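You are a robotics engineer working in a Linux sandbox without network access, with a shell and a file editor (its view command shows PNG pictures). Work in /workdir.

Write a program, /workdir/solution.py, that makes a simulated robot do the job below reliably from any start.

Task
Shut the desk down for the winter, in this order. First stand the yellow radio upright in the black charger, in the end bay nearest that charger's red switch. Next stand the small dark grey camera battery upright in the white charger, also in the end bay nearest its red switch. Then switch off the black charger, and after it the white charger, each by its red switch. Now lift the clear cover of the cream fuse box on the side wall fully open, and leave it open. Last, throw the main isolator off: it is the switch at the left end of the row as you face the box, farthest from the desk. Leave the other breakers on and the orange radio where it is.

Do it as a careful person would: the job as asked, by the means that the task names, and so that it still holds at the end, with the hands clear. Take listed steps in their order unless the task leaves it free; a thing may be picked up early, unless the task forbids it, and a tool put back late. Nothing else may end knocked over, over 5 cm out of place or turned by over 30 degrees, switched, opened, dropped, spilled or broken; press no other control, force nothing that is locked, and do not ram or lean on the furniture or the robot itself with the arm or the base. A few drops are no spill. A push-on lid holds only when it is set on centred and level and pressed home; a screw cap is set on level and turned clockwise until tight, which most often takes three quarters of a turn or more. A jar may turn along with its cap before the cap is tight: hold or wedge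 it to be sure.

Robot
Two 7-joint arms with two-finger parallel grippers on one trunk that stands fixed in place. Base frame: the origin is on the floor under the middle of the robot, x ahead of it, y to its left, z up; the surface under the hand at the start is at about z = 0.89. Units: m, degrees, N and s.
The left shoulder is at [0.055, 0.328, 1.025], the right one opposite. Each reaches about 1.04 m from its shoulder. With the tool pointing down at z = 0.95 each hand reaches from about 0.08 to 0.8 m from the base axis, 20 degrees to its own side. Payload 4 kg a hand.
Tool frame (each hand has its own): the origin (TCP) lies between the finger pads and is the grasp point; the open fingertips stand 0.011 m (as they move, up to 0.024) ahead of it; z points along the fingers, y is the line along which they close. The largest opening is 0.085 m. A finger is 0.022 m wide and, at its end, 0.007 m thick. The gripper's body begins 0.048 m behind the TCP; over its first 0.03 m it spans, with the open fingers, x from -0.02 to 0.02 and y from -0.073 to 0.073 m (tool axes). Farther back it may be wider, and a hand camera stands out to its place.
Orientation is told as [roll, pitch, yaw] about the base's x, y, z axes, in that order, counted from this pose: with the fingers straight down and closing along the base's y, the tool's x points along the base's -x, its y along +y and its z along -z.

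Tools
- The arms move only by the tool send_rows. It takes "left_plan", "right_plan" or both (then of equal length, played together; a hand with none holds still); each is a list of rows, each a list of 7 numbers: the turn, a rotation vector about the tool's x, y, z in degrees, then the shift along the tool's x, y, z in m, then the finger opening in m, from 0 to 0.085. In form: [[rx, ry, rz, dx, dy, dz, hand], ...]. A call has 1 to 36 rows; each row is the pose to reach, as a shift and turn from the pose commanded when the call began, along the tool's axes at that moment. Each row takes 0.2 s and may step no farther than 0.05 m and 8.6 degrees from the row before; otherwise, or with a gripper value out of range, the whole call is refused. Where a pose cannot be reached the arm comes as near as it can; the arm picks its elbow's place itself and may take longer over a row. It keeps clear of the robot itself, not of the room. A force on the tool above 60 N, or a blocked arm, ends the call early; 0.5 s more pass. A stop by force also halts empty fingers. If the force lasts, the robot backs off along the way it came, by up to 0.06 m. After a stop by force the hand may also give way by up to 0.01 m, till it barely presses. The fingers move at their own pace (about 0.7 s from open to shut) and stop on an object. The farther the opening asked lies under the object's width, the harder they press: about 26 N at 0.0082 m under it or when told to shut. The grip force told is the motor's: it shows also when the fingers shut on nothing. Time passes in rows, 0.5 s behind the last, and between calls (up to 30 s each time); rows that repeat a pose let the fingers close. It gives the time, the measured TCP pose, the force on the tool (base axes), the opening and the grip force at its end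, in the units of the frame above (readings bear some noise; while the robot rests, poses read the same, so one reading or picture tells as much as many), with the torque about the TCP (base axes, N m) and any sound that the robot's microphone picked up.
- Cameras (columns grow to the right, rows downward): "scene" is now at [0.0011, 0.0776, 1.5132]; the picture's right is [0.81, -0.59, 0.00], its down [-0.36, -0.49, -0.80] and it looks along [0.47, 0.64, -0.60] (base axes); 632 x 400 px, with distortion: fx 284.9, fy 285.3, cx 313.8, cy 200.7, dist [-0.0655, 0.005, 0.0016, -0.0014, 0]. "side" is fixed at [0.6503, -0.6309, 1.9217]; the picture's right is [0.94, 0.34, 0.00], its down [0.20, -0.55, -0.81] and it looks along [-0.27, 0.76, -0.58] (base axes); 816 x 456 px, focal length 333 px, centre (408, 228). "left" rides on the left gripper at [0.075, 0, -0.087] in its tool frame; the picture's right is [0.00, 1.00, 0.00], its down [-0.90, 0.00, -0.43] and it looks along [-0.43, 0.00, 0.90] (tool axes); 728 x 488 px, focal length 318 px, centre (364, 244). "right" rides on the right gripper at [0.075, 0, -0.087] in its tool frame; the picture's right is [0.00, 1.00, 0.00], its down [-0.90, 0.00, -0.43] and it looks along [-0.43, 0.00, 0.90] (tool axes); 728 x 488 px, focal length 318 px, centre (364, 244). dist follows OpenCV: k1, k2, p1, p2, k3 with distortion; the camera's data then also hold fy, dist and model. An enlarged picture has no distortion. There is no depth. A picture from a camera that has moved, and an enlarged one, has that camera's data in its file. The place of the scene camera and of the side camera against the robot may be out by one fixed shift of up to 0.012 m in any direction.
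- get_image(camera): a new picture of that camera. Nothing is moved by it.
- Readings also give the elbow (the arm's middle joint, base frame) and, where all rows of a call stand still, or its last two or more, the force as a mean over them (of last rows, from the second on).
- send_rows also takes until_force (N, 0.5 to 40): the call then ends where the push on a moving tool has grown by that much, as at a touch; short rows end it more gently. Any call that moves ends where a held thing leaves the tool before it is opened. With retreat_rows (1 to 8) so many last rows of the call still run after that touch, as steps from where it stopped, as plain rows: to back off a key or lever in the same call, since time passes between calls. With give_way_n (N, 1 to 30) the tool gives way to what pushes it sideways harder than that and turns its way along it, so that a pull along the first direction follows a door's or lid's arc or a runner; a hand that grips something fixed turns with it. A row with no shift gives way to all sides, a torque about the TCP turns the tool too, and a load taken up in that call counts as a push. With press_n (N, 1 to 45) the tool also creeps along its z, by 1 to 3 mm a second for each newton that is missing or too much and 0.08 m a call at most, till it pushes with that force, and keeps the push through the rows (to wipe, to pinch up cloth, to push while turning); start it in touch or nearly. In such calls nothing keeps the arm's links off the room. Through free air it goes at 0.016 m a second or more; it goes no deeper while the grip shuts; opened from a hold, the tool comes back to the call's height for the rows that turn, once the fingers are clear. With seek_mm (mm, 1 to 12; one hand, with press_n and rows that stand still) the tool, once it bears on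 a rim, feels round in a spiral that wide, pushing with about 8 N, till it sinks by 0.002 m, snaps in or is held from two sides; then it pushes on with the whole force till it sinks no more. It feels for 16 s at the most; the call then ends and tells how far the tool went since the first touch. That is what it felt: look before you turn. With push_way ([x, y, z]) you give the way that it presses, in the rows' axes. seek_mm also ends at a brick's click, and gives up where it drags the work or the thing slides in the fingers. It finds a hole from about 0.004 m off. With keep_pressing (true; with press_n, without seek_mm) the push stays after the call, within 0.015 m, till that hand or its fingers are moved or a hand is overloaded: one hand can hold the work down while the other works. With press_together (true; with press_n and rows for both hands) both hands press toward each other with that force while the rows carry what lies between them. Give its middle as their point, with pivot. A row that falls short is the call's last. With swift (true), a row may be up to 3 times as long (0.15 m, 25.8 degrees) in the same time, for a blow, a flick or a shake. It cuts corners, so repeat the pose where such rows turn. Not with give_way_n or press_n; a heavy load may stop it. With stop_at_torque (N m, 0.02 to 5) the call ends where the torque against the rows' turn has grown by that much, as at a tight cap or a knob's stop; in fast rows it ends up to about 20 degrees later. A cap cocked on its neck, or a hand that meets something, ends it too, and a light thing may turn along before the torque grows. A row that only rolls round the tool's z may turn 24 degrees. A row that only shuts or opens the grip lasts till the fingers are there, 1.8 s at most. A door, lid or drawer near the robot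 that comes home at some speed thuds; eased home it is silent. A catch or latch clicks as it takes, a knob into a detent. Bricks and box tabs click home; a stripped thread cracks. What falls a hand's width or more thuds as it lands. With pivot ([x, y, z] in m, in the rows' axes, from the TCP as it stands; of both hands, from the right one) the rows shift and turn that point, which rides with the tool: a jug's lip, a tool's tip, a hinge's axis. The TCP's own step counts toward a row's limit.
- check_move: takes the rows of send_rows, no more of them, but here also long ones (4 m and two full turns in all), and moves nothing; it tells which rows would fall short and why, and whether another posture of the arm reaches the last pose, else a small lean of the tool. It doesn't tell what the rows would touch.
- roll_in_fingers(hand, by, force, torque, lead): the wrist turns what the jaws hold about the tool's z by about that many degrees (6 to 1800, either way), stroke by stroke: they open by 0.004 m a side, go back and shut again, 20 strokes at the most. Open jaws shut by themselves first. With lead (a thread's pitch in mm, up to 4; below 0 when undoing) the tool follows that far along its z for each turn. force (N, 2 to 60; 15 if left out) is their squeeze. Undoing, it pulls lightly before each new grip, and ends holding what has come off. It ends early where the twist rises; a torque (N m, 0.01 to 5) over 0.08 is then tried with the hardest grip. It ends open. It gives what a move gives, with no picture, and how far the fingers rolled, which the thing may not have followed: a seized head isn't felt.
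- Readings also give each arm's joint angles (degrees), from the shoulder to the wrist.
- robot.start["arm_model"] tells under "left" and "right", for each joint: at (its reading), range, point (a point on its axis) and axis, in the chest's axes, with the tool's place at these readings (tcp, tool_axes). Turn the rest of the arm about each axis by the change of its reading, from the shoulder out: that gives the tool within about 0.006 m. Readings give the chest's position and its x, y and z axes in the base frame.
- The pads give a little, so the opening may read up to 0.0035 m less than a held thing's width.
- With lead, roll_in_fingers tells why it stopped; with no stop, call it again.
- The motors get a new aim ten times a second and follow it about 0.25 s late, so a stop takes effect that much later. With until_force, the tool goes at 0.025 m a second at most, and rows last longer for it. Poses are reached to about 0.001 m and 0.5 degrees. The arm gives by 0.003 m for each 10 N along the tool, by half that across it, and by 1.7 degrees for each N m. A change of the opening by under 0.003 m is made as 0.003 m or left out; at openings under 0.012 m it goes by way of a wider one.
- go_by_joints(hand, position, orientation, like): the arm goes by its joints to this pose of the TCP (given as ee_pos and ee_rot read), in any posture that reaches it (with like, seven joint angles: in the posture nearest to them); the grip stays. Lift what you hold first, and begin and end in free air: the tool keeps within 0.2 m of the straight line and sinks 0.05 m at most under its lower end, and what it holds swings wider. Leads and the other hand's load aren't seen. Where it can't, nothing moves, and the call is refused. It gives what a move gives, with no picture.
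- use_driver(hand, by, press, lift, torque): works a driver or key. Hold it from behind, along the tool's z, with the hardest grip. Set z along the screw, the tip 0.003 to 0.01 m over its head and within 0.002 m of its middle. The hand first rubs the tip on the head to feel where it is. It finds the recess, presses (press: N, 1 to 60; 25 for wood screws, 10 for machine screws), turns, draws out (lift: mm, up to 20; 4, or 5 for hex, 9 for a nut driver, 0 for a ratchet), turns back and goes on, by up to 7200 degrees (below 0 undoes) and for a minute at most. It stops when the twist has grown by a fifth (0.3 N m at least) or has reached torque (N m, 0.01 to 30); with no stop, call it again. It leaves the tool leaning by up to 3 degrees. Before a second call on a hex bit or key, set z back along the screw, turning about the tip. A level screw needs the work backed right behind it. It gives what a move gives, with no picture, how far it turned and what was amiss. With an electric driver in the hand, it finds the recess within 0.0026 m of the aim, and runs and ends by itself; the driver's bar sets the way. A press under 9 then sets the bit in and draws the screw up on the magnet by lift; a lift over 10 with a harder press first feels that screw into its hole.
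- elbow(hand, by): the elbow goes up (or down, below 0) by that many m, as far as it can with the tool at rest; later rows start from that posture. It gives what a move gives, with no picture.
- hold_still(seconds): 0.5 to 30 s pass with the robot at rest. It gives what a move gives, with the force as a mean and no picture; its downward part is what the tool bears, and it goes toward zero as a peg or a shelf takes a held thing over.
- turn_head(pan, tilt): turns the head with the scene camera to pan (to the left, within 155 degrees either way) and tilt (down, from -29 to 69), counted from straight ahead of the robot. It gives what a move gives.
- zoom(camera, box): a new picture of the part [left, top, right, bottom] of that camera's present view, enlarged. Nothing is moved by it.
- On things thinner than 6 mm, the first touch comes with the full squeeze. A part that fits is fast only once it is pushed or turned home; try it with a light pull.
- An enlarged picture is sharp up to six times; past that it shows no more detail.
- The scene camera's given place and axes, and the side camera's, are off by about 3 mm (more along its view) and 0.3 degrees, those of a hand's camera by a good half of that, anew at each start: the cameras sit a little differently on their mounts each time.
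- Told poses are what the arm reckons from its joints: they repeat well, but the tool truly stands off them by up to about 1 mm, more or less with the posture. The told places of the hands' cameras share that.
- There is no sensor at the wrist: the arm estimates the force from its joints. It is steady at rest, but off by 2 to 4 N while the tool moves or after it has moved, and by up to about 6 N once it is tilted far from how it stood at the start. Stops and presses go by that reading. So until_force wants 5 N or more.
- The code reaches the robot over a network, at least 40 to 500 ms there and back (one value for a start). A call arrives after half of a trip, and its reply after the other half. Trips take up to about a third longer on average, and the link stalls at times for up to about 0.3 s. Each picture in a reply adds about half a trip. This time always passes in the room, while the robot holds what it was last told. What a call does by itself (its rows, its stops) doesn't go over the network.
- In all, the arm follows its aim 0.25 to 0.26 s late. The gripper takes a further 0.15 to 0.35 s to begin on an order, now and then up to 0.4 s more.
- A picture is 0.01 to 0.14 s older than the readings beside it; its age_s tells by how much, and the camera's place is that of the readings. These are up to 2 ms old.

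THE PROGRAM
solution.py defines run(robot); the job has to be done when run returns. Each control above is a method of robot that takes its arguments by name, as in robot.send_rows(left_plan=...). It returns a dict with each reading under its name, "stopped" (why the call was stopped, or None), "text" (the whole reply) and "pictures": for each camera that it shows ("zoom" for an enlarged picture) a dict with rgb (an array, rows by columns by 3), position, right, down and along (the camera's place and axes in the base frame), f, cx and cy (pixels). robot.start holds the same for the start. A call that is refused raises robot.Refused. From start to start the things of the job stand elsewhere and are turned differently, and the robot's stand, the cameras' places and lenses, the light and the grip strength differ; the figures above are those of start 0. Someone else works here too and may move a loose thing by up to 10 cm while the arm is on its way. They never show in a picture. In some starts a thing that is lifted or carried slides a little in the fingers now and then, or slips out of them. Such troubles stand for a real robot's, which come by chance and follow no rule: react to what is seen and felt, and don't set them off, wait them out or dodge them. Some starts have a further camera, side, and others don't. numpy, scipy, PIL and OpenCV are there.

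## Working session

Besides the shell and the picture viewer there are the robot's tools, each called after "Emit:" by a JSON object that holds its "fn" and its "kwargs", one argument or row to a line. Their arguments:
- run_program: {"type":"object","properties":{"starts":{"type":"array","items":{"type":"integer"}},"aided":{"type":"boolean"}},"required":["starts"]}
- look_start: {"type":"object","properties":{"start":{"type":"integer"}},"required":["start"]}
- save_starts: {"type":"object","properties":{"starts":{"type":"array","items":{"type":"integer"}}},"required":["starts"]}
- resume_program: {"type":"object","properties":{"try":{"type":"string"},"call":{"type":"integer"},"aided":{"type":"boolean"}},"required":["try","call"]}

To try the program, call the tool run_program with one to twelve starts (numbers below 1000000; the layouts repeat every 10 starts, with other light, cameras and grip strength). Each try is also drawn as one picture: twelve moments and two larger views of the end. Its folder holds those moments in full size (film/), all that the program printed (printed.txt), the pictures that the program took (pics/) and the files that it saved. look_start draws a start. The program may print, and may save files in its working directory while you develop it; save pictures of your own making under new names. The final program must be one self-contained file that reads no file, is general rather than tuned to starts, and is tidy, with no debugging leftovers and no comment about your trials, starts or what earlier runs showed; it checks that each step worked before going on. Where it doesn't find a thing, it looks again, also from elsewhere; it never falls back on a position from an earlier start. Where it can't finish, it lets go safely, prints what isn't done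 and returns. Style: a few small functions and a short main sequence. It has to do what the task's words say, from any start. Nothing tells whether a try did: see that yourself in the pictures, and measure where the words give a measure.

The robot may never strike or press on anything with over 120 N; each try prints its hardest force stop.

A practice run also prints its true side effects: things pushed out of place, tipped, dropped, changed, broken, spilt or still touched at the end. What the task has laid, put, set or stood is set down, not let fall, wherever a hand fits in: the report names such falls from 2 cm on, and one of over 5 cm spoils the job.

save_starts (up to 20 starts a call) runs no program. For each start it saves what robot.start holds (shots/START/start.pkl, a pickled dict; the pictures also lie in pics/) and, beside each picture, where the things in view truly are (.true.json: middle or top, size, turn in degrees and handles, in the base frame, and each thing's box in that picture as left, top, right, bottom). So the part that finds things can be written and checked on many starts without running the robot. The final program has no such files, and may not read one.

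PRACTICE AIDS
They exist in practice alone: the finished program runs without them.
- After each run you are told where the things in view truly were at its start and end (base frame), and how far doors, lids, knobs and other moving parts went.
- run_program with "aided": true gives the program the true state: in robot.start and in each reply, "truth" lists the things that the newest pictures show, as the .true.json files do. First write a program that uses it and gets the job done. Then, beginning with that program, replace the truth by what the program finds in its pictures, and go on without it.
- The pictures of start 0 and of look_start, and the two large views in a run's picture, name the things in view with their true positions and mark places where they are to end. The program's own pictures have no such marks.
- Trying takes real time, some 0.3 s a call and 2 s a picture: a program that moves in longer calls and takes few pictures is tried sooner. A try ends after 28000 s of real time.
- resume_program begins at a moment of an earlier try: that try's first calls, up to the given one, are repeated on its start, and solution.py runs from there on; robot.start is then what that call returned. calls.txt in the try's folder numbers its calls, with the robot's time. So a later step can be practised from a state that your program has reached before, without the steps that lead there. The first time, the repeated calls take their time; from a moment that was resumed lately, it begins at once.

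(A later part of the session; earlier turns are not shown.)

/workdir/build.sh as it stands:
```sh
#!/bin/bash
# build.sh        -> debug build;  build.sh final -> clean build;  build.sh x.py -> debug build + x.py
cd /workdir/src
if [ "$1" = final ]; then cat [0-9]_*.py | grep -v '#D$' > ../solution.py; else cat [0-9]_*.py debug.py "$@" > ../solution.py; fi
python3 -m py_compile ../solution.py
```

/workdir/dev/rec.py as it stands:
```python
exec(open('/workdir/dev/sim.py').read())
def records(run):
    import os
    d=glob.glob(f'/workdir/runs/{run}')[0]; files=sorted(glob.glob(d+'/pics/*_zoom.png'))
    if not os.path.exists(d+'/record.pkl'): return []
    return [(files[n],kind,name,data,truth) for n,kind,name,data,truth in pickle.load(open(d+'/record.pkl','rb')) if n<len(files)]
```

```bash
cd /workdir; ls src; tail -c 400 src/5_steps.py; echo; cat src/debug.py; cat brief.py; cat dev/e2e.py; cat dev/s1.py; cat dev/replay.py
```

```text
1_geometry.py
2_view.py
3_arm.py
4_things.py
5_steps.py
debug.py
t_gbj.py
t_phys.py
t_slip.py
t_survey.py
t_tog.py
harger", switch_off, black),
             ("switch off the white charger", switch_off, white),
             ("open the fuse box", open_cover, fuse_box),
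             ("throw the main isolator off", throw_isolator, fuse_box)]
    while steps and attempt(cell, *steps[0][1:]):
        print(f"Done: {steps.pop(0)[0]}.")
    for words, *_ in steps:
        print(f"Not done: {words}.")
    finish()  #D



import builtins, pickle, time
LOG, STATE = [], {}
def print(*a, **k):
    """all to log.txt, only the main lines to the console"""
    text = ' '.join(str(x) for x in a)
    if STATE.get('cell'):
        with open('log.txt', 'a') as f: f.write(f"{STATE['cell'].readings.get('clock', 0):6.1f} {text}\n")
        if text.startswith(('Trouble', 'Not done')): builtins.print(text[:150])
    else: builtins.print(text, **k)
def tell(pose):
    return f"[{pose[0,3]:.4f} {pose[1,3]:.4f} {pose[2,3]:.4f}] yaw {bearing(pose[:3,1]):.1f} tilt {np.degrees(np.arccos(pose[2,2].clip(-1,1))):.1f}"
def watch(cell):
    STATE['cell'] = cell; STATE['t'] = time.time(); open('log.txt', 'w').close()
NAMES = {'yellow radio': 'beach radio', 'battery': 'camera battery', 'black charger': 'radio charger switch', 'white charger': 'camera battery charger switch',
         'fuse box': 'fuse box main breaker', 'cover': 'fuse box cover', 'breaker': 'fuse box main breaker'}
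def check(name, pose=None):
    """compare with the truth (aided only)"""
    cell = STATE.get('cell')
    if cell is None or 'truth' not in cell.robot.start: return
    truth = [t for t in STATE['truth'] if t['name'] == NAMES[name]]
    if not truth: return print(f"      ? {name} not in view")
    if pose is None: return print(f"      = {name} now {truth[0].get('now')}")
    if 'pivot' in truth[0]:
        t = truth[0]; local = {'black charger': (-0.064, -0.023, -0.003), 'white charger': (-0.064, -0.011, -0.003), 'fuse box': (-0.006, 0.116, -0.051)}[name]
        err = (place(pose, local) - t['pivot']) @ pose[:3, :3] * 1000
        yaw = (bearing(pose[:3, 1]) - bearing(t['axis']) + 90) % 180 - 90
        return print(f"      = {name} err {err.round(1)} yaw {yaw:.1f} now {t['now']}")
    t = min(truth, key=lambda t: dist(t['centre'], pose[:3, 3]))
    mid = place(pose, [0, 0, 0.092 if 'radio' in name else 0.021])
    err = (mid - t['centre']) @ pose[:3, :3] * 1000
    print(f"      = {name} err {err.round(1)} yaw {(bearing(pose[:3, 1]) - t['yaw'] + 90) % 180 - 90:.1f} tilt {np.degrees(np.arccos(pose[2,2].clip(-1,1))):.1f}/{t.get('tilt')} foot {t['foot_top_z'][0]}")
def finish():
    print(f"end real {time.time() - STATE['t']:.0f}")
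def noted(reply):
    STATE['truth'] = reply.get('truth') or []; STATE['n'] = STATE.get('n', -1) + 1
def record(kind, name, *data):
    if STATE.get('cell'):
        LOG.append((STATE['n'], kind, name, data, STATE['truth']))
        with open('record.pkl', 'wb') as f: pickle.dump(LOG, f)
def peek(arm, thing, charger):
    """true offset of the thing from its bay (aided only)"""
    if 'truth' not in arm.robot.start: return
    arm.view()
    bay = [t for t in STATE['truth'] if t['name'] == NAMES[charger.name].replace('switch', 'slot four')]
    ts = [t for t in STATE['truth'] if t['name'] == NAMES[thing.name]]
    if bay and ts:
        t = min(ts, key=lambda t: dist(t['centre'], bay[0]['top']))
        print('      = in bay', ((np.array(t['centre']) - bay[0]['top']) @ charger.pose[:3, :3] * 1000).round(1)[:2], 'yaw', (t['yaw'] - bay[0]['yaw'] + 90) % 180 - 90, 'tilt', t['tilt'], 'foot', t['foot_top_z'][0])
import sys,glob,re
for pat in sys.argv[1:]:
  for d in sorted(glob.glob('/workdir/runs/'+pat)):
    out=[]
    for l in open(d+'/log.txt'):
        t,_,r=l.strip().partition(' '); r=r.strip(); w=r.split()
        if not w: continue
        if w[0]=='plan': out.append(w[1][0]+w[2][1:]+':'+w[4].split('.')[0])
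        elif w[0]=='Done:': out.append(f'|{float(t):.0f}s|')
        elif w[0].startswith('Trouble') or w[0]=='Not': out.append('\n  '+t+' '+r[:90]+'\n')
        elif w[0]=='seated': out.append('seat '+w[1])
        elif r.startswith('= in bay'): out.append(re.sub(r'\s+',' ',r[9:].split(' foot')[0]))
        elif w[0]=='held': out.append('held '+w[1])
        elif w[0]=='lean': out.append('lean '+(f'{float(w[1])*1000:.1f}' if w[1]!='None' else 'None'))
        elif r.startswith('= fuse box'): out.append('fb'+re.sub(r'\s+',' ',r[15:].split(' yaw')[0]))
        elif w[0]=='cover': out.append(' '.join(w[:3]))
        elif w[0]=='lever': out.append('lever '+(f"{float(w[-1].strip(']'))*1000:.1f}" if w[1]!='None' else 'None'))
        elif w[0]=='off': out.append('off')
        elif w[0]=='end': out.append(r)
    print(d[14:],' '.join(out))
exec(open('/workdir/dev/sim.py').read())
import warnings; warnings.simplefilter("ignore")
def rehearse(n,seed):
    global RANDOM
    RANDOM=np.random.default_rng(seed); g=globals()
    cell,yel,ora,bat,black,white,R=world(n); fb=FuseBox(); cell.things.append(fb); F=R@shift(.1,.863,1.473)@turn('z',90)
    cell.side_wall=black.pose @ shift(y=0.4) @ turn("z", 90); cell.robot.Refused=KeyError
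    Arm.view=lambda *a:None; Thing.find=lambda *a:True; Charger.refit=lambda *a:None; Charger.charges=lambda *a:True
    Cell.view=lambda *a:None; Charger.find=lambda *a:True
    cnt={}
    def lean(s,*a): cnt[s.name]=cnt.get(s.name,0)+1; return 1 if cnt[s.name]==1 else -1
    Charger.lean=lean
    def lever(s,*a): cnt['l']=cnt.get('l',0)+1; return [0,0,0] if cnt['l']==1 else [0,0,-1]
    FuseBox.lever=lever
    def find(s,views,wall):
        k=RANDOM.integers(2,5); got=0
        for v in views:
            got+=1
            if got>=k: break
        if got>=2: s.pose=F
        return got>=2
    FuseBox.find=find
    g['seen_hold']=lambda a,t,h:h
    def lower(arm,seat,depth): arm.send([seat]); return 0
    g['lower']=lower; Arm.holds=lambda *a:True
    if not hasattr(Arm,'send0'): Arm.send0=Arm.send
    def send(s,poses,pace=.035,**k):
        if k.get('until_force')==8 and len(poses)==3: s.send0(poses[:2]); return 'touch'
        return s.send0(poses)
    Arm.send=send
    steps=[(dock,yel,black),(dock,bat,white),(switch_off,black),(switch_off,white),(open_cover,fb),(throw_isolator,fb)]
    for st in steps:
        print('STEP',st[0].__name__)
        if not attempt(cell,*st): return st[0].__name__
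    return 'ok'
if __name__=='__main__':
  for a in sys.argv[2:]:
    n=int(a); buf=io.StringIO(); t=time.time()
    with contextlib.redirect_stdout(buf): r=rehearse(n,int(sys.argv[1]))
    out=[]
    for l in buf.getvalue().split('\n'):
        w=l.split()
        if l.startswith('STEP'): out.append('|'+w[1][:4])
        elif l.startswith('   plan'): out.append(w[1][0]+w[2][1:]+':'+w[4].split('.')[0])
        elif l.startswith('   waysides'): out.append('W'+''.join(w[1:]).replace('1000.','x')[:60])
        elif l.startswith('Trouble'): out.append('['+l[9:40]+']')
    print(n,r,f'{time.time()-t:.0f}s',' '.join(out),flush=True)
# stress: fetch from random poses.  s1.py seed count lying(0/1) thing(r/b)
exec(open('/workdir/dev/e2e.py').read().split("def rehearse")[0])
g=globals()
Arm.view=lambda *a:None; Thing.find=lambda *a:True; Charger.refit=lambda *a:None; Charger.charges=lambda *a:True; Cell.view=lambda *a:None; Charger.find=lambda *a:True
g['seen_hold']=lambda a,t,h:h; g['survey']=lambda cell,*a:cell.rest()
def lower(arm,seat,depth): arm.send([seat]); return 0
Arm.holds=lambda *a:True
seed,count,lying,kind=int(sys.argv[1]),int(sys.argv[2]),int(sys.argv[3]),sys.argv[4]
rng=np.random.default_rng(seed)
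for k in range(count):
    n=int(rng.integers(10)); buf=io.StringIO(); t=time.time()
    with contextlib.redirect_stdout(io.StringIO()): cell,yel,ora,bat,black,white,R=world(n)
    th,ch=(yel,black) if kind=='r' else (bat,white)
    if kind=='b': cell.things.remove(yel); black.load=yel
    while 1:
        if lying: f=rng.random(); xy=th.pose[:3,3]*(1-f)+f*place(ch.pose,[-.12,0,0])+rng.normal(size=3)*.02
        else: a=rng.random()*6.28; xy=th.pose[:3,3]+.1*np.array([np.cos(a),np.sin(a),0])*rng.uniform(.5,1)
        p=shift(*xy[:2],DESK)@turn('z',rng.uniform(0,360))
        if lying: p=p@shift(z=th.size[0]/2)@turn('y',90)@turn('z',180*rng.integers(2))
        if gap(place(p,th.points()),0,cell.boxes(th))>(.005 if lying else .02) and place(np.linalg.inv(R),p[:3,3])[0]>.23: break
    th.pose=p; res='FAIL'
    with contextlib.redirect_stdout(buf):
        for tr in range(2):
            try: fetch(cell,th,ch); res='ok'; break
            except Trouble as e: print('Trouble',e)
    out=[]
    for l in buf.getvalue().split('\n'):
        w=l.split()
        if l.startswith('   plan'): out.append(w[1][0]+w[2][1:]+':'+w[4].split('.')[0])
        elif l.startswith('Trouble'): out.append('['+l[8:30]+']')
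        elif l.startswith('   waysides'): out.append('W')
    q=np.linalg.inv(R)@p
    print(n,res,f'{time.time()-t:.0f}s',q[:2,3].round(2),round(bearing(q[:3,2 if lying else 1])),' '.join(out),flush=True)
exec(open('/workdir/dev/rec.py').read())
# replay all finds: prints misses (thing in view by truth) and errors
def rows(run):
    th={t.name:t for t in loose_things()}; seen=set()
    for f,kind,name,data,truth in records(run):
        if kind!='find' or (f,name) in seen: continue
        seen.add((f,name)); v=pic(f); t=th[name]; t.pose=data[0]; buf=io.StringIO()
        with contextlib.redirect_stdout(buf): ok=t.find(v)
        sc=float(buf.getvalue().split('score ')[1].split()[0]) if 'score' in buf.getvalue() else 0
        n=int(f.split('start')[1].split('/')[0]); O=place(room(n),[.478,.52,.982])
        c=[u for u in truth if u['name']==('camera battery' if name=='battery' else 'beach radio') and (name=='battery' or (dist(u['centre'],O)<.02)==(name=='orange radio'))]
        px=v.pixels(np.array(c[0]['centre'])) if c else None
        inside=c and (px>25).all() and (px<v.size-25).all()
        tag=f.split('/')[3][:3]+'_'+str(n)+'/'+f.split('/')[-1][:3]
        hand=v.origin[2]<1.4
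        if ok and c:
            e=(place(t.pose,[0,0,.021 if name=='battery' else .092])-c[0]['centre'])*1000; y=(bearing(t.pose[:3,1])-c[0]['yaw']+90)%180-90
            yield tag,name,'ok' if np.linalg.norm(e)<25 and abs(y)<15 and (t.pose[2,2]>.9)==(c[0].get('tilt',0)<20) else 'WRONG',hand,sc,e,y
        elif ok: yield tag,name,'FALSE',hand,sc,None,None
        elif inside: yield tag,name,'miss',hand,sc,None,None
        else: yield tag,name,'none',hand,sc,None,None
if __name__=='__main__':
    A=[r for run in sys.argv[1:] for d in sorted(glob.glob('/workdir/runs/'+run)) for r in rows(d.split('/')[-1])]
    for name in('yellow radio','orange radio','battery'):
        for hand in(False,True):
            B=[r for r in A if r[1]==name and r[3]==hand]; ok=[r for r in B if r[2]=='ok']
            if ok: print(name,'hand' if hand else 'head',len(ok),'ok; min score',np.sort([r[4] for r in ok])[:3],'max none',max([r[4] for r in B if r[2]=='none']+[0]),'err rms',np.sqrt(np.mean([r[5]**2 for r in ok],0)).round(1),'yaw max',np.abs([r[6] for r in ok]).max().round(1))
            bad=[f'{r[0]} {r[2]} {r[4]}' for r in B if r[2] not in('ok','none')]
            if bad: print('    ',name,'hand' if hand else 'head','; '.join(bad[:14]),len(bad))
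```

```bash
cd /workdir/dev; export OMP_NUM_THREADS=1; cat sim.py | head -40; (timeout 550 python3 e2e.py 5 1 0 2 3 8 > /tmp/e2e_a.txt 2>&1 &) ; timeout 550 python3 replay.py '018*' 2>&1 | tail -30; cat /tmp/e2e_a.txt
```

```text
exec(open('/workdir/dev/off.py').read())
import time,io,contextlib
STANDS={0:(0,0,0),4:(0,0,0),2:(-.1,-.1,0),5:(-.1,-.1,0),8:(0,-.1,0),3:(-.25,.15,45),6:(-.25,.15,45),7:(-.25,.15,45),9:(-.25,.15,45),1:(-.25,.05,45)}
def room(n): x,y,a=STANDS[n%10]; return np.linalg.inv(shift(x,y)@turn('z',a))
class Kin:
    """kinematic stand-in for the robot"""
    def __init__(s,n): s.start=pickle.load(open(f'/workdir/shots/{n}/start.pkl','rb'))
    def send_rows(s,**k):
        out={'stopped':None,'text':''}
        for arm in s.cell.arms:
            rows=k.get(arm.hand+'_plan')
            if rows:
                q=arm.posture[None]; p0=arm.pose
                for r in rows: q,_=arm.track(q,moved(p0,np.array(r[:6],float))[None])
                p=arm.forward(q)[0][0]@np.linalg.inv(aim(0,0))
                out.update({arm.hand+'_joint angles':np.degrees(q[0]),arm.hand+'_ee_pos':p[:3,3],arm.hand+'_ee_rot':Rotation.from_matrix(p[:3,:3]).as_euler('xyz',degrees=True),arm.hand+'_gripper_width':rows[-1][6]})
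        return out
def world(n,jitter=None):
    r=Kin(n); yel,ora,bat=loose_things(); black,white=chargers(); cell=Cell(r,[yel,ora,bat,black,white]); r.cell=cell; R=room(n); T=truth(n)
    cell.rest()
    black.pose=R@shift(.698,.443,.915); white.pose=R@shift(.698,.077,.915); ora.pose=R@shift(.478,.52,.89)@turn('z',-90)
    o=ora.pose[:2,3]; ts=T['beach radio']
    for t in ts:
        if np.linalg.norm(np.array(t['centre'][:2])-o)<.02: ora.pose=true_pose(t)
        else: yel.pose=true_pose(t)
    bat.pose=true_pose(T['camera battery'][0]) if 'camera battery' in T else R@shift(.45,.2,.89)
    cell.room=keep_out(black,white)
    return cell,yel,ora,bat,black,white,R
yellow radio head 26 ok; min score [0.55 0.67 0.68] max none 0 err rms [6.2 7.  0. ] yaw max 11.1
yellow radio hand 26 ok; min score [0.56 0.63 0.64] max none 0 err rms [0.8 1.4 0. ] yaw max 4.6
orange radio head 3 ok; min score [0.41 0.77 0.81] max none 0.39 err rms [3.  6.6 0. ] yaw max 1.5
     orange radio head 018_65/024 FALSE 0.86; 018_65/026 FALSE 0.83; 018_65/054 FALSE 0.83; 018_66/018 FALSE 0.9; 018_66/027 FALSE 0.44; 018_66/044 FALSE 0.44; 018_66/046 FALSE 0.89; 018_66/049 FALSE 0.43; 018_66/076 FALSE 0.9; 018_67/020 FALSE 0.94; 018_67/030 FALSE 0.94; 018_67/050 FALSE 0.96; 018_67/053 FALSE 0.96; 018_67/070 FALSE 0.96 51
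battery head 54 ok; min score [0.71 0.75 0.91] max none 0.35 err rms [4.8 5.7 0.2] yaw max 5.7
battery hand 80 ok; min score [0.79 0.79 0.81] max none 0 err rms [1.1 1.8 0.1] yaw max 4.0
1 ok 35s l0:1 r0:2 |dock W[x9.1x7.88.6x10.79.1xx8.1xx] r1:4 r1:8 r0:3 |dock r0:2 r0:7 r0:1 |swit r3:6 |swit r0:2 |open r1:3 r0:2 r0:1 r0:0 r0:1 r1:2 l1:2 l0:2 |thro l0:1 l0:0 l0:0 l0:0 l0:1
0 ok 26s l0:1 r0:2 |dock l0:5 l1:3 |dock l0:1 l0:7 l0:1 |swit l0:3 |swit l0:1 |open l0:1 l0:1 l0:1 l0:0 l0:1 l7:3 l1:3 l2:4 |thro l0:2 l0:1 l0:2
2 ok 21s l0:1 r0:2 |dock l0:5 l0:2 |dock l0:1 l2:9 l1:3 |swit l0:2 |swit l0:2 |open l0:1 l0:0 l0:0 l0:0 l0:1 l0:1 l0:3 |thro l0:2 l0:1 l0:2 l0:1 l0:2
3 ok 18s l0:1 r0:2 |dock r1:7 r0:2 |dock r0:2 r1:7 r0:1 |swit r0:2 |swit r0:1 |open r1:3 r0:2 r0:2 r0:0 r0:3 l2:1 l0:2 |thro l0:1 l0:0 l0:1 l0:1
8 ok 18s l0:1 r0:2 |dock l1:7 l0:2 |dock l0:2 l0:8 l0:2 |swit l1:3 |swit l1:2 |open l0:1 l0:0 l0:0 l0:0 l0:0 l0:1 l0:2 l1:3 |thro l0:3 l0:1 l1:2 l0:2
```

```bash
cd /workdir/dev; export OMP_NUM_THREADS=1; (timeout 550 python3 s1.py 1 30 0 r > /tmp/s1_r.txt 2>&1 &) ; timeout 550 python3 s1.py 2 30 0 b > /tmp/s1_b.txt 2>&1; sleep 20; cat /tmp/s1_r.txt; echo; cat /tmp/s1_b.txt
```

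```text
4 ok 2s [0.44 0.33] 28 l0:5
5 FAIL 42s [0.32 0.38] 100 W W [it is out of reach] W W [it is out of reach]
8 ok 3s [0.34 0.26] 14 l0:5
7 ok 4s [0.26 0.37] -177 r1:6
3 ok 3s [0.46 0.33] 45 r1:7
4 FAIL 34s [0.45 0.33] 83 W W [it is out of reach] W W [it is out of reach]
7 ok 2s [0.37 0.28] -125 r1:7
9 ok 1s [0.33 0.52] -39 r0:7
2 ok 3s [0.4  0.28] -49 l1:6
1 ok 1s [0.33 0.49] -35 r0:8
8 ok 2s [0.48 0.3 ] 37 l0:4
4 ok 3s [0.41 0.23] 32 l1:6
5 ok 2s [0.3  0.33] 143 l1:7
5 ok 2s [0.42 0.42] 159 l1:6
4 ok 2s [0.52 0.19] 46 l0:5

8 ok 3s [0.54 0.21] 123 l0:7
2 ok 8s [0.45 0.02] 158 l3:10
8 ok 4s [0.55 0.2 ] -68 l0:7
0 ok 4s [0.32 0.25] -29 l0:6
9 ok 3s [0.39 0.03] -100 r1:8
4 ok 3s [0.42 0.29] 9 l0:7
9 ok 3s [0.52 0.06] 25 r0:6
3 ok 3s [0.36 0.26] -152 r0:7
4 ok 4s [0.48 0.22] -38 l0:7
8 ok 3s [0.5  0.16] -56 l0:7
4 ok 3s [0.43 0.34] -49 l0:7
8 ok 4s [0.52 0.18] 168 l1:7
2 ok 33s [0.47 0.1 ] 152 W l2:4 l1:7
1 ok 3s [0.34 0.41] 176 r1:8
0 ok 3s [0.31 0.14] -108 l1:8
0 ok 2s [0.36 0.16] -63 l0:6
8 ok 3s [0.47 0.12] 172 l1:7
6 ok 4s [0.42 0.32] 150 r1:7
7 ok 5s [0.48 0.21] 140 r1:7
2 ok 4s [0.5  0.12] 28 l2:9
5 ok 3s [0.53 0.26] -109 l1:7
1 ok 2s [0.32 0.35] -85 r0:7
9 ok 2s [ 0.42 -0.  ] -172 r1:7
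3 ok 2s [0.32 0.27] -116 r0:7
2 ok 2s [0.5  0.16] 76 l0:7
6 ok 2s [0.41 0.45] -22 r0:7
9 ok 2s [0.47 0.09] -61 r1:8
7 ok 2s [0.42 0.09] 87 r1:8
2 ok 2s [0.57 0.1 ] -47 l1:9
7 ok 2s [0.32 0.18] 65 r0:6
```

```bash
cd /workdir; cat /tmp/s1_r.txt | tail -16; ./build.sh
```

```text
9 ok 1s [0.33 0.52] -39 r0:7
2 ok 3s [0.4  0.28] -49 l1:6
1 ok 1s [0.33 0.49] -35 r0:8
8 ok 2s [0.48 0.3 ] 37 l0:4
4 ok 3s [0.41 0.23] 32 l1:6
5 ok 2s [0.3  0.33] 143 l1:7
5 ok 2s [0.42 0.42] 159 l1:6
4 ok 2s [0.52 0.19] 46 l0:5
0 FAIL 52s [0.37 0.32] 93 W W [it is out of reach] W W [it is out of reach]
8 ok 2s [0.39 0.18] -169 l0:4
6 ok 4s [0.26 0.35] 65 r5:9
9 ok 2s [0.34 0.5 ] 97 r0:7
9 ok 2s [0.28 0.4 ] 144 r1:6
4 ok 2s [0.55 0.22] 49 l0:4
6 ok 3s [0.32 0.22] 52 r3:9
8 ok 2s [0.43 0.23] 27 l0:4
```

Emit:
{"fn": "run_program", "kwargs": {
  "starts": [67,90,92,93,94,95],
  "aided": true
}}

```text
start 67: the program ran to its end; ended at 288 s after 113 calls; force stops 0; side effects: none; picture: runs/020_start67/film.png
truly, at the start (base frame, m): beach radio middle [0.54, -0.271, 0.982], turned 83.0 degrees; radio charger slot four top [0.877, -0.464, 0.915], turned -135.0 degrees; camera battery middle [0.479, -0.433, 0.911], turned -62.0 degrees; camera battery charger slot four top [0.619, -0.722, 0.915], turned -135.0 degrees; radio charger switch middle [0.819, -0.437, 0.922], turned to 50.0 degrees (shut 0.0, open 50.0); camera battery charger switch middle [0.569, -0.688, 0.922], turned to 50.0 degrees (shut 0.0, open 50.0); fuse box cover middle [0.725, 0.23, 1.407], turned to -0.0 degrees (shut 0.0, open 100.0); fuse box main breaker middle [0.654, 0.323, 1.431], turned to 28.0 degrees (shut -28.0, open 28.0); lesson card middle [0.296, -0.55, 0.89], turned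 -131.0 degrees; fuse box lights breaker middle [0.676, 0.308, 1.429], turned to 28.0 degrees (shut -28.0, open 28.0); fuse box sockets breaker middle [0.688, 0.295, 1.429], turned to 28.0 degrees (shut -28.0, open 28.0); beach radio middle [0.776, -0.253, 0.982], turned -140.0 degrees
truly, at the end (base frame, m): beach radio middle [0.875, -0.462, 1.007], turned 44.0 degrees; radio charger slot four top [0.874, -0.461, 0.915], turned -136.0 degrees; camera battery middle [0.614, -0.719, 0.936], turned 44.0 degrees; camera battery charger slot four top [0.615, -0.72, 0.915], turned -136.0 degrees; radio charger switch middle [0.81, -0.428, 0.922], turned to -0.0 degrees (shut 0.0, open 50.0); camera battery charger switch middle [0.559, -0.678, 0.922], turned to -0.0 degrees (shut 0.0, open 50.0); fuse box cover middle [0.71, 0.215, 1.521], turned to 100.0 degrees (shut 0.0, open 100.0); fuse box main breaker middle [0.654, 0.323, 1.414], turned to -28.0 degrees (shut -28.0, open 28.0); fuse box lights breaker middle [0.676, 0.308, 1.429], turned to 28.0 degrees (shut -28.0, open 28.0); fuse box sockets breaker middle [0.688, 0.295, 1.429], turned to 28.0 degrees (shut -28.0, open 28.0); fuse box oven breaker middle [0.803, 0.181, 1.429], turned to 28.0 degrees (shut -28.0, open 28.0); rubber stamp middle [0.168, -0.734, 0.929], turned -135.0 degrees; lesson card middle [0.296, -0.55, 0.89], turned -131.0 degrees; lantern crank middle [0.378, -0.864, 1.061], turned to 0.0 degrees (shut 0.0, open 360.0); lantern switch middle [0.324, -0.798, 0.911], turned to -0.0 degrees (shut 0.0, open 50.0); small pot for sun cream middle [0.147, -0.897, 0.923], turned 16.0 degrees
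truly, parts that move: radio charger switch turns from 0 (shut) to 50 (open) degrees: 50 at the start, -0 to 50 on the way, -0 at the end; camera battery charger switch turns from 0 (shut) to 50 (open) degrees: 50 at the start, -0 to 50 on the way, -0 at the end; fuse box cover turns from 0 (shut) to 100 (open) degrees: -0 at the start, -0 to 100 on the way, 100 at the end; fuse box main breaker turns from -28 (shut) to 28 (open) degrees: 28 at the start, -28 to 28 on the way, -28 at the end; fuse box lights breaker turns from -28 (shut) to 28 (open) degrees: 28 at the start, 28 to 28 on the way, 28 at the end; fuse box sockets breaker turns from -28 (shut) to 28 (open) degrees: 28 at the start, 28 to 28 on the way, 28 at the end; lantern switch turns from 0 (shut) to 50 (open) degrees: -0 at the start, -0 to -0 on the way, -0 at the end; lantern crank turns from 0 (shut) to 360 (open) degrees: 0 at the start, 0 to 0 on the way, 0 at the end

start 90: the program ran to its end; ended at 296 s after 104 calls; force stops 0; side effects: none; picture: runs/020_start90/film.png
truly, at the start (base frame, m): beach radio middle [0.435, 0.308, 0.982], turned -131.0 degrees; radio charger slot four top [0.698, 0.443, 0.915], turned -90.0 degrees; camera battery middle [0.278, 0.19, 0.911], turned 109.0 degrees; camera battery charger slot four top [0.698, 0.077, 0.915], turned -90.0 degrees; radio charger switch middle [0.639, 0.42, 0.922], turned to 50.0 degrees (shut 0.0, open 50.0); camera battery charger switch middle [0.639, 0.066, 0.922], turned to 50.0 degrees (shut 0.0, open 50.0); fuse box cover middle [0.1, 0.825, 1.407], turned to -0.0 degrees (shut 0.0, open 100.0); fuse box main breaker middle [-0.016, 0.841, 1.431], turned to 28.0 degrees (shut -28.0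, open 28.0); rubber stamp middle [0.388, -0.25, 0.929], turned -90.0 degrees; small pot for sun cream middle [0.488, -0.38, 0.923], turned 61.0 degrees; beach radio middle [0.478, 0.52, 0.982], turned -95.0 degrees; lantern crank middle [0.628, -0.194, 1.061], turned to 0.0 degrees (shut 0.0, open 360.0); brass token middle [0.412, -0.52, 0.895], turned -91.0 degrees; brass token middle [0.449, -0.52, 0.895], turned -88.0 degrees; brass token middle [0.485, -0.52, 0.895], turned -94.0 degrees; brass token middle [0.413, -0.556, 0.895], turned -89.0 degrees
truly, at the end (base frame, m): beach radio middle [0.697, 0.444, 1.007], turned -91.0 degrees; radio charger slot four top [0.695, 0.442, 0.915], turned -91.0 degrees; camera battery middle [0.692, 0.075, 0.936], turned 89.0 degrees; camera battery charger slot four top [0.692, 0.075, 0.915], turned -91.0 degrees; radio charger switch middle [0.626, 0.42, 0.922], turned to -0.0 degrees (shut 0.0, open 50.0); camera battery charger switch middle [0.623, 0.066, 0.922], turned to -0.0 degrees (shut 0.0, open 50.0); fuse box cover middle [0.1, 0.805, 1.521], turned to 100.0 degrees (shut 0.0, open 100.0); fuse box main breaker middle [-0.016, 0.841, 1.414], turned to -28.0 degrees (shut -28.0, open 28.0); fuse box lights breaker middle [0.01, 0.846, 1.429], turned to 28.0 degrees (shut -28.0, open 28.0); fuse box sockets breaker middle [0.028, 0.846, 1.429], turned to 28.0 degrees (shut -28.0, open 28.0); fuse box oven breaker middle [0.19, 0.846, 1.429], turned to 28.0 degrees (shut -28.0, open 28.0); brass token middle [0.413, -0.592, 0.895], turned -88.0 degrees; coin middle [0.412, -0.64, 0.895], turned -90.0 degrees; brass token middle [0.413, -0.556, 0.895], turned -89.0 degrees; coin middle [0.412, -0.678, 0.895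], turned -90.0 degrees; brass token middle [0.412, -0.52, 0.895], turned -91.0 degrees
truly, parts that move: radio charger switch turns from 0 (shut) to 50 (open) degrees: 50 at the start, -0 to 50 on the way, -0 at the end; camera battery charger switch turns from 0 (shut) to 50 (open) degrees: 50 at the start, -0 to 50 on the way, -0 at the end; fuse box cover turns from 0 (shut) to 100 (open) degrees: -0 at the start, -0 to 100 on the way, 100 at the end; fuse box main breaker turns from -28 (shut) to 28 (open) degrees: 28 at the start, -28 to 28 on the way, -28 at the end; lantern crank turns from 0 (shut) to 360 (open) degrees: 0 at the start, 0 to 0 on the way, 0 at the end; fuse box oven breaker turns from -28 (shut) to 28 (open) degrees: 28 at the start, 28 to 28 on the way, 28 at the end; fuse box sockets breaker turns from -28 (shut) to 28 (open) degrees: 28 at the start, 28 to 28 on the way, 28 at the end; fuse box lights breaker turns from -28 (shut) to 28 (open) degrees: 28 at the start, 28 to 28 on the way, 28 at the end

start 92: the program ran to its end; ended at 222 s after 105 calls; force stops 0; side effects: none; picture: runs/020_start92/film.png
truly, at the start (base frame, m): beach radio middle [0.567, 0.442, 0.982], turned 97.0 degrees; radio charger slot four top [0.798, 0.543, 0.915], turned -90.0 degrees; camera battery middle [0.619, 0.168, 0.911], turned -167.0 degrees; camera battery charger slot four top [0.798, 0.177, 0.915], turned -90.0 degrees; radio charger switch middle [0.739, 0.52, 0.922], turned to 50.0 degrees (shut 0.0, open 50.0); camera battery charger switch middle [0.739, 0.166, 0.922], turned to 50.0 degrees (shut 0.0, open 50.0); fuse box cover middle [0.2, 0.925, 1.407], turned to -0.0 degrees (shut 0.0, open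 100.0); fuse box main breaker middle [0.084, 0.941, 1.431], turned to 28.0 degrees (shut -28.0, open 28.0); brass token middle [0.512, -0.42, 0.895], turned -91.0 degrees; brass token middle [0.513, -0.456, 0.895], turned -89.0 degrees; rubber stamp middle [0.488, -0.15, 0.929], turned -90.0 degrees; brass token middle [0.549, -0.42, 0.895], turned -88.0 degrees; small pot for sun cream middle [0.588, -0.28, 0.923], turned 61.0 degrees; brass token middle [0.513, -0.492, 0.895], turned -88.0 degrees; brass token middle [0.549, -0.456, 0.895], turned -87.0 degrees; brass token middle [0.585, -0.42, 0.895], turned -94.0 degrees
truly, at the end (base frame, m): beach radio middle [0.794, 0.541, 1.007], turned 88.0 degrees; radio charger slot four top [0.795, 0.542, 0.915], turned -90.0 degrees; camera battery middle [0.792, 0.177, 0.936], turned -90.0 degrees; camera battery charger slot four top [0.794, 0.176, 0.915], turned -91.0 degrees; radio charger switch middle [0.727, 0.52, 0.922], turned to -0.0 degrees (shut 0.0, open 50.0); camera battery charger switch middle [0.725, 0.166, 0.922], turned to -0.0 degrees (shut 0.0, open 50.0); fuse box cover middle [0.2, 0.905, 1.521], turned to 100.0 degrees (shut 0.0, open 100.0); fuse box main breaker middle [0.084, 0.941, 1.414], turned to -28.0 degrees (shut -28.0, open 28.0); fuse box lights breaker middle [0.11, 0.946, 1.429], turned to 28.0 degrees (shut -28.0, open 28.0); fuse box sockets breaker middle [0.128, 0.946, 1.429], turned to 28.0 degrees (shut -28.0, open 28.0); fuse box oven breaker middle [0.29, 0.946, 1.429], turned to 28.0 degrees (shut -28.0, open 28.0)
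truly, parts that move: radio charger switch turns from 0 (shut) to 50 (open) degrees: 50 at the start, -0 to 50 on the way, -0 at the end; camera battery charger switch turns from 0 (shut) to 50 (open) degrees: 50 at the start, -0 to 50 on the way, -0 at the end; fuse box cover turns from 0 (shut) to 100 (open) degrees: -0 at the start, -0 to 100 on the way, 100 at the end; fuse box main breaker turns from -28 (shut) to 28 (open) degrees: 28 at the start, -28 to 28 on the way, -28 at the end; fuse box sockets breaker turns from -28 (shut) to 28 (open) degrees: 28 at the start, 28 to 28 on the way, 28 at the end; fuse box lights breaker turns from -28 (shut) to 28 (open) degrees: 28 at the start, 28 to 28 on the way, 28 at the end; fuse box oven breaker turns from -28 (shut) to 28 (open) degrees: 28 at the start, 28 to 28 on the way, 28 at the end; keys drawer of the desk slides from 0 (shut) to 420 (open) mm: 0 at the start, 0 to 0 on the way, 0 at the end

start 93: the program ran to its end; ended at 311 s after 147 calls; force stops 0; side effects: none; picture: runs/020_start93/film.png
truly, at the start (base frame, m): beach radio middle [0.614, -0.432, 0.982], turned -87.0 degrees; radio charger slot four top [0.877, -0.464, 0.915], turned -135.0 degrees; camera battery middle [0.471, -0.389, 0.911], turned -53.0 degrees; camera battery charger slot four top [0.619, -0.722, 0.915], turned -135.0 degrees; radio charger switch middle [0.819, -0.437, 0.922], turned to 50.0 degrees (shut 0.0, open 50.0); camera battery charger switch middle [0.569, -0.688, 0.922], turned to 50.0 degrees (shut 0.0, open 50.0); fuse box cover middle [0.725, 0.23, 1.407], turned to -0.0 degrees (shut 0.0, open 100.0); fuse box main breaker middle [0.654, 0.323, 1.431], turned to 28.0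 degrees (shut -28.0, open 28.0); lesson card middle [0.296, -0.55, 0.89], turned -131.0 degrees; fuse box lights breaker middle [0.676, 0.308, 1.429], turned to 28.0 degrees (shut -28.0, open 28.0); fuse box sockets breaker middle [0.688, 0.295, 1.429], turned to 28.0 degrees (shut -28.0, open 28.0); beach radio middle [0.776, -0.253, 0.982], turned -140.0 degrees
truly, at the end (base frame, m): beach radio middle [0.876, -0.462, 1.007], turned -135.0 degrees; radio charger slot four top [0.875, -0.462, 0.915], turned -136.0 degrees; camera battery middle [0.611, -0.718, 0.936], turned -136.0 degrees; camera battery charger slot four top [0.614, -0.719, 0.915], turned -136.0 degrees; camera battery charger switch middle [0.558, -0.677, 0.922], turned to -0.0 degrees (shut 0.0, open 50.0); fuse box cover middle [0.71, 0.215, 1.521], turned to 100.0 degrees (shut 0.0, open 100.0); fuse box main breaker middle [0.654, 0.323, 1.414], turned to -28.0 degrees (shut -28.0, open 28.0); fuse box lights breaker middle [0.676, 0.308, 1.429], turned to 28.0 degrees (shut -28.0, open 28.0); fuse box sockets breaker middle [0.688, 0.295, 1.429], turned to 28.0 degrees (shut -28.0, open 28.0); fuse box oven breaker middle [0.803, 0.181, 1.429], turned to 28.0 degrees (shut -28.0, open 28.0); rubber stamp middle [0.168, -0.734, 0.929], turned -135.0 degrees; lesson card middle [0.296, -0.55, 0.89], turned -131.0 degrees; lantern crank middle [0.378, -0.864, 1.061], turned to 0.0 degrees (shut 0.0, open 360.0); lantern switch middle [0.324, -0.798, 0.911], turned to -0.0 degrees (shut 0.0, open 50.0); small pot for sun cream middle [0.147, -0.897, 0.923], turned 16.0 degrees
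truly, parts that move: radio charger switch turns from 0 (shut) to 50 (open) degrees: 50 at the start, -0 to 50 on the way, -0 at the end; camera battery charger switch turns from 0 (shut) to 50 (open) degrees: 50 at the start, -0 to 50 on the way, -0 at the end; fuse box cover turns from 0 (shut) to 100 (open) degrees: -0 at the start, -0 to 100 on the way, 100 at the end; fuse box main breaker turns from -28 (shut) to 28 (open) degrees: 28 at the start, -28 to 28 on the way, -28 at the end; fuse box lights breaker turns from -28 (shut) to 28 (open) degrees: 28 at the start, 28 to 28 on the way, 28 at the end; fuse box sockets breaker turns from -28 (shut) to 28 (open) degrees: 28 at the start, 28 to 28 on the way, 28 at the end; lantern switch turns from 0 (shut) to 50 (open) degrees: -0 at the start, -0 to -0 on the way, -0 at the end; lantern crank turns from 0 (shut) to 360 (open) degrees: 0 at the start, 0 to 0 on the way, 0 at the end
Trouble: stopped in row 12 (right hand): the held thing left the tool; the commanded pose is now the measured one.
Trouble: stopped in row 13 (right hand): the held thing left the tool; the commanded pose is now the measured one.

start 94: the program ran to its end; ended at 274 s after 113 calls; force stops 0; side effects: none; picture: runs/020_start94/film.png
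truly, at the start (base frame, m): beach radio middle [0.467, 0.261, 0.982], turned -116.0 degrees; radio charger slot four top [0.698, 0.443, 0.915], turned -90.0 degrees; camera battery middle [0.517, 0.3, 0.911], turned -92.0 degrees; camera battery charger slot four top [0.698, 0.077, 0.915], turned -90.0 degrees; radio charger switch middle [0.639, 0.42, 0.922], turned to 50.0 degrees (shut 0.0, open 50.0); camera battery charger switch middle [0.639, 0.066, 0.922], turned to 50.0 degrees (shut 0.0, open 50.0); fuse box cover middle [0.1, 0.825, 1.407], turned to -0.0 degrees (shut 0.0, open 100.0); fuse box main breaker middle [-0.016, 0.841, 1.431], turned to 28.0 degrees (shut -28.0, open 28.0); rubber stamp middle [0.388, -0.25, 0.929], turned -90.0 degrees; small pot for sun cream middle [0.488, -0.38, 0.923], turned 61.0 degrees; beach radio middle [0.478, 0.52, 0.982], turned -95.0 degrees; lantern crank middle [0.628, -0.194, 1.061], turned to 0.0 degrees (shut 0.0, open 360.0); brass token middle [0.412, -0.52, 0.895], turned -91.0 degrees; brass token middle [0.449, -0.52, 0.895], turned -88.0 degrees; brass token middle [0.485, -0.52, 0.895], turned -94.0 degrees; brass token middle [0.413, -0.556, 0.895], turned -89.0 degrees
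truly, at the end (base frame, m): beach radio middle [0.696, 0.443, 1.007], turned -90.0 degrees; radio charger slot four top [0.696, 0.442, 0.915], turned -90.0 degrees; camera battery middle [0.692, 0.076, 0.936], turned -91.0 degrees; camera battery charger slot four top [0.695, 0.076, 0.915], turned -91.0 degrees; radio charger switch middle [0.627, 0.42, 0.922], turned to -0.0 degrees (shut 0.0, open 50.0); camera battery charger switch middle [0.626, 0.066, 0.922], turned to -0.0 degrees (shut 0.0, open 50.0); fuse box cover middle [0.1, 0.805, 1.521], turned to 100.0 degrees (shut 0.0, open 100.0); fuse box main breaker middle [-0.016, 0.841, 1.414], turned to -28.0 degrees (shut -28.0, open 28.0); fuse box lights breaker middle [0.01, 0.846, 1.429], turned to 28.0 degrees (shut -28.0, open 28.0); fuse box sockets breaker middle [0.028, 0.846, 1.429], turned to 28.0 degrees (shut -28.0, open 28.0); fuse box oven breaker middle [0.19, 0.846, 1.429], turned to 28.0 degrees (shut -28.0, open 28.0); brass token middle [0.413, -0.592, 0.895], turned -88.0 degrees; coin middle [0.412, -0.64, 0.895], turned -90.0 degrees; brass token middle [0.413, -0.556, 0.895], turned -89.0 degrees; coin middle [0.412, -0.678, 0.895], turned -90.0 degrees; brass token middle [0.412, -0.52, 0.895], turned -91.0 degrees
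truly, parts that move: radio charger switch turns from 0 (shut) to 50 (open) degrees: 50 at the start, -0 to 50 on the way, -0 at the end; camera battery charger switch turns from 0 (shut) to 50 (open) degrees: 50 at the start, -0 to 50 on the way, -0 at the end; fuse box cover turns from 0 (shut) to 100 (open) degrees: -0 at the start, -0 to 100 on the way, 100 at the end; fuse box main breaker turns from -28 (shut) to 28 (open) degrees: 28 at the start, -28 to 28 on the way, -28 at the end; lantern crank turns from 0 (shut) to 360 (open) degrees: 0 at the start, 0 to 0 on the way, 0 at the end; fuse box sockets breaker turns from -28 (shut) to 28 (open) degrees: 28 at the start, 28 to 28 on the way, 28 at the end; keys drawer of the desk slides from 0 (shut) to 420 (open) mm: 0 at the start, 0 to 0 on the way, 0 at the end; first aid cabinet door turns from 0 (shut) to 105 (open) degrees: 0 at the start, 0 to 0 on the way, 0 at the end

start 95: the program ran to its end; ended at 239 s after 111 calls; force stops 0; side effects: none; picture: runs/020_start95/film.png
truly, at the start (base frame, m): beach radio middle [0.489, 0.436, 0.982], turned 157.0 degrees; radio charger slot four top [0.798, 0.543, 0.915], turned -90.0 degrees; camera battery middle [0.536, 0.33, 0.911], turned -166.0 degrees; camera battery charger slot four top [0.798, 0.177, 0.915], turned -90.0 degrees; radio charger switch middle [0.739, 0.52, 0.922], turned to 50.0 degrees (shut 0.0, open 50.0); camera battery charger switch middle [0.739, 0.166, 0.922], turned to 50.0 degrees (shut 0.0, open 50.0); fuse box cover middle [0.2, 0.925, 1.407], turned to -0.0 degrees (shut 0.0, open 100.0); fuse box main breaker middle [0.084, 0.941, 1.431], turned to 28.0 degrees (shut -28.0, open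 28.0); brass token middle [0.512, -0.42, 0.895], turned -91.0 degrees; brass token middle [0.513, -0.456, 0.895], turned -89.0 degrees; rubber stamp middle [0.488, -0.15, 0.929], turned -90.0 degrees; brass token middle [0.549, -0.42, 0.895], turned -88.0 degrees; small pot for sun cream middle [0.588, -0.28, 0.923], turned 61.0 degrees; brass token middle [0.513, -0.492, 0.895], turned -88.0 degrees; brass token middle [0.549, -0.456, 0.895], turned -87.0 degrees; brass token middle [0.585, -0.42, 0.895], turned -94.0 degrees
truly, at the end (base frame, m): beach radio middle [0.791, 0.541, 1.007], turned 89.0 degrees; radio charger slot four top [0.791, 0.541, 0.915], turned -91.0 degrees; camera battery middle [0.796, 0.177, 0.936], turned 90.0 degrees; camera battery charger slot four top [0.795, 0.176, 0.915], turned -91.0 degrees; radio charger switch middle [0.722, 0.52, 0.922], turned to -0.0 degrees (shut 0.0, open 50.0); camera battery charger switch middle [0.726, 0.166, 0.922], turned to -0.0 degrees (shut 0.0, open 50.0); fuse box cover middle [0.2, 0.905, 1.521], turned to 100.0 degrees (shut 0.0, open 100.0); fuse box main breaker middle [0.084, 0.941, 1.414], turned to -28.0 degrees (shut -28.0, open 28.0); fuse box lights breaker middle [0.11, 0.946, 1.429], turned to 28.0 degrees (shut -28.0, open 28.0); fuse box sockets breaker middle [0.128, 0.946, 1.429], turned to 28.0 degrees (shut -28.0, open 28.0); fuse box oven breaker middle [0.29, 0.946, 1.429], turned to 28.0 degrees (shut -28.0, open 28.0)
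truly, parts that move: radio charger switch turns from 0 (shut) to 50 (open) degrees: 50 at the start, -0 to 50 on the way, -0 at the end; camera battery charger switch turns from 0 (shut) to 50 (open) degrees: 50 at the start, -0 to 50 on the way, -0 at the end; fuse box cover turns from 0 (shut) to 100 (open) degrees: -0 at the start, -0 to 100 on the way, 100 at the end; fuse box main breaker turns from -28 (shut) to 28 (open) degrees: 28 at the start, -28 to 28 on the way, -28 at the end; fuse box sockets breaker turns from -28 (shut) to 28 (open) degrees: 28 at the start, 28 to 28 on the way, 28 at the end; keys drawer of the desk slides from 0 (shut) to 420 (open) mm: 0 at the start, 0 to 0 on the way, 0 at the end; first aid cabinet door turns from 0 (shut) to 105 (open) degrees: 0 at the start, 0 to 0 on the way, 0 at the end; bands drawer of the desk slides from 0 (shut) to 420 (open) mm: 0 at the start, 0 to 0 on the way, 0 at the end
```

```bash
cd /workdir; python3 brief.py '020*'; cat /tmp/s1_r.txt | tail -8; grep -h "slip\|moved\|left the" runs/020*/printed.txt | head
```

```text
020_start67 l0:1 r0:2 |47s| r0:6 held 0.97 seat 1.6 [0.7 0.7] yaw 0.0 tilt 0 r0:2 |97s| r0:1 r0:7 held 0.97 seat -2.0 [-1.4 0. ] yaw 0.0 tilt 1 r0:1 |147s| r0:2 lean 2.7 lean -6.1 |161s| r0:1 lean 2.6 lean -6.0 |175s| r1:3 r0:2 r0:1 r0:1 fb[-10.7 6.5 3.2] r0:0 r0:2 off r0:0 l5:2 off l0:0 fb[-4.1 0.9 2.5] l1:3 cover True 0.0037 |259s| fb[-4.1 0.9 2.5] l0:1 l0:0 fb[ 3.2 -1.1 1. ] l0:2 lever -0.0 lever -18.2 |288s| end real 540
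020_start90 l0:1 r0:2 |23s| l0:5 held 0.92 seat 1.3 [-0. 1.] yaw 0.0 tilt 1 l0:4 |62s| l0:1 l0:7 held 0.76 seat -0.1 [0. 0.] yaw 0.0 tilt 0 l0:1 |115s| l0:3 lean 3.0 lean -6.5 |129s| l0:1 lean 3.0 lean -5.8 |144s| l0:1 l0:1 fb[-4.4 2.1 0.6] l0:0 l0:1 l0:2 l0:2 l0:1 fb[4.4 1. 2.1] l1:4 off l0:1 l2:4 cover True 0.0049 |249s| fb[4.4 1. 2.1] l4:3 l0:1 l0:2 fb[ 2.3 1.2 -0.5] l0:2 lever -0.1 lever -18.6 |296s| end real 578
020_start92 l0:1 r0:2 |25s| l0:5 held 0.95 seat -0.9 [-1. -1.] yaw -1.0 tilt 0 l0:2 |60s| l0:1 l2:9 held 1.00 seat -1.1 [-2. 1.] yaw -1.0 tilt 2 l1:2 off l0:1 |116s| l0:2 lean 2.9 lean -6.1 |129s| l0:1 lean 3.3 lean -5.8 |141s| l0:1 l0:0 l0:0 fb[-11.4 -0.4 3.9] l0:1 l0:1 fb[ 1.7 -3.8 1. ] l0:2 cover True 0.0039 |195s| fb[ 1.7 -3.8 1. ] l0:2 l0:1 fb[ 1.2 -2.9 -0. ] l0:2 off lever -0.5 lever -18.8 |221s| end real 468
020_start93 l0:1 r0:2 |42s| r1:7 off 
  67.8 Trouble: stopped in row 12 (right hand): the held thing left the tool; the commanded pose 
 r0:1 r0:4 held 0.97 seat 0.0 [0. 1.4] yaw 1.0 tilt 0 r0:3 off |116s| r0:2 off r1:7 
  150.4 Trouble: stopped in row 13 (right hand): the held thing left the tool; the commanded pose 
 r0:1 r0:7 held 0.93 seat 3.0 [-2.8 -1.4] yaw 0.0 tilt 1 r0:1 |199s| r1:4 lean 3.3 lean -5.8 |212s| r0:1 lean 3.2 lean -5.6 |224s| r0:2 l0:2 l0:2 l0:2 l0:3 off l0:2 fb[ 1.2 1.1 -2.4] l0:0 l0:0 off fb[ 3.7 -0.2 -1.9] l1:2 cover True 0.0020 |287s| fb[ 3.7 -0.2 -1.9] l0:1 l0:0 fb[ 4.3 -0. -2.3] l0:2 lever 0.3 lever -18.2 |310s| end real 676
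020_start94 l0:1 r0:2 l1:2 |48s| l0:1 l1:8 off held 0.87 seat 0.7 [-1. 1.] yaw 1.0 tilt 1 l0:3 off |96s| l2:2 l1:7 held 0.90 seat -1.4 [-2. -0.] yaw -1.0 tilt 1 l0:1 |156s| l0:2 lean 3.5 lean -5.8 |168s| l0:1 lean 3.4 lean -5.3 |181s| l1:2 off l0:0 l0:1 l0:1 fb[-3.9 0. 3.9] l0:1 l0:2 fb[-11.3 4.7 3.1] l2:5 cover True 0.0047 |246s| fb[-11.3 4.7 3.1] l0:2 l1:2 fb[1.1 0.8 0.7] l0:2 lever 1.0 lever -17.4 |274s| end real 578
020_start95 l0:1 r0:2 |25s| l1:6 held 0.96 seat 0.4 [ 0. -1.] yaw 0.0 tilt 0 l1:3 |68s| l0:1 l1:8 held 0.72 seat -0.3 [ 1. -0.] yaw 0.0 tilt 0 l0:1 |124s| l1:3 lean 4.3 lean -6.2 |140s| l0:1 lean 3.2 lean -5.6 |152s| l0:1 l0:2 l0:0 l0:2 l0:0 fb[-0.1 -1.4 2.2] l0:1 l0:1 off fb[ 0.7 -1.4 0.3] l1:4 cover True 0.0028 |211s| fb[ 0.7 -1.4 0.3] l1:2 off l0:1 off fb[ 2.1 -0.9 -0.7] l2:2 off lever 0.5 lever -17.7 |239s| end real 516
8 ok 2s [0.43 0.23] 27 l0:4
2 FAIL 75s [0.5 0.4] -156 W W [it is out of reach] W W [it is out of reach]
0 FAIL 42s [0.47 0.37] 92 W W [it is out of reach] W W [it is out of reach]
6 ok 4s [0.25 0.33] 173 r3:9
3 ok 2s [0.4  0.28] 10 r1:7
6 ok 3s [0.37 0.25] -29 r2:7
8 FAIL 87s [0.47 0.27] -178 W W [it is out of reach] W W r7:4 [it is out of reach]
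1 FAIL 26s [0.3  0.53] 50 W W [it is out of reach] W W [it is out of reach]
Trouble: stopped in row 12 (right hand): the held thing left the tool; the commanded pose is now the measured one.
Trouble: stopped in row 13 (right hand): the held thing left the tool; the commanded pose is now the measured one.
```

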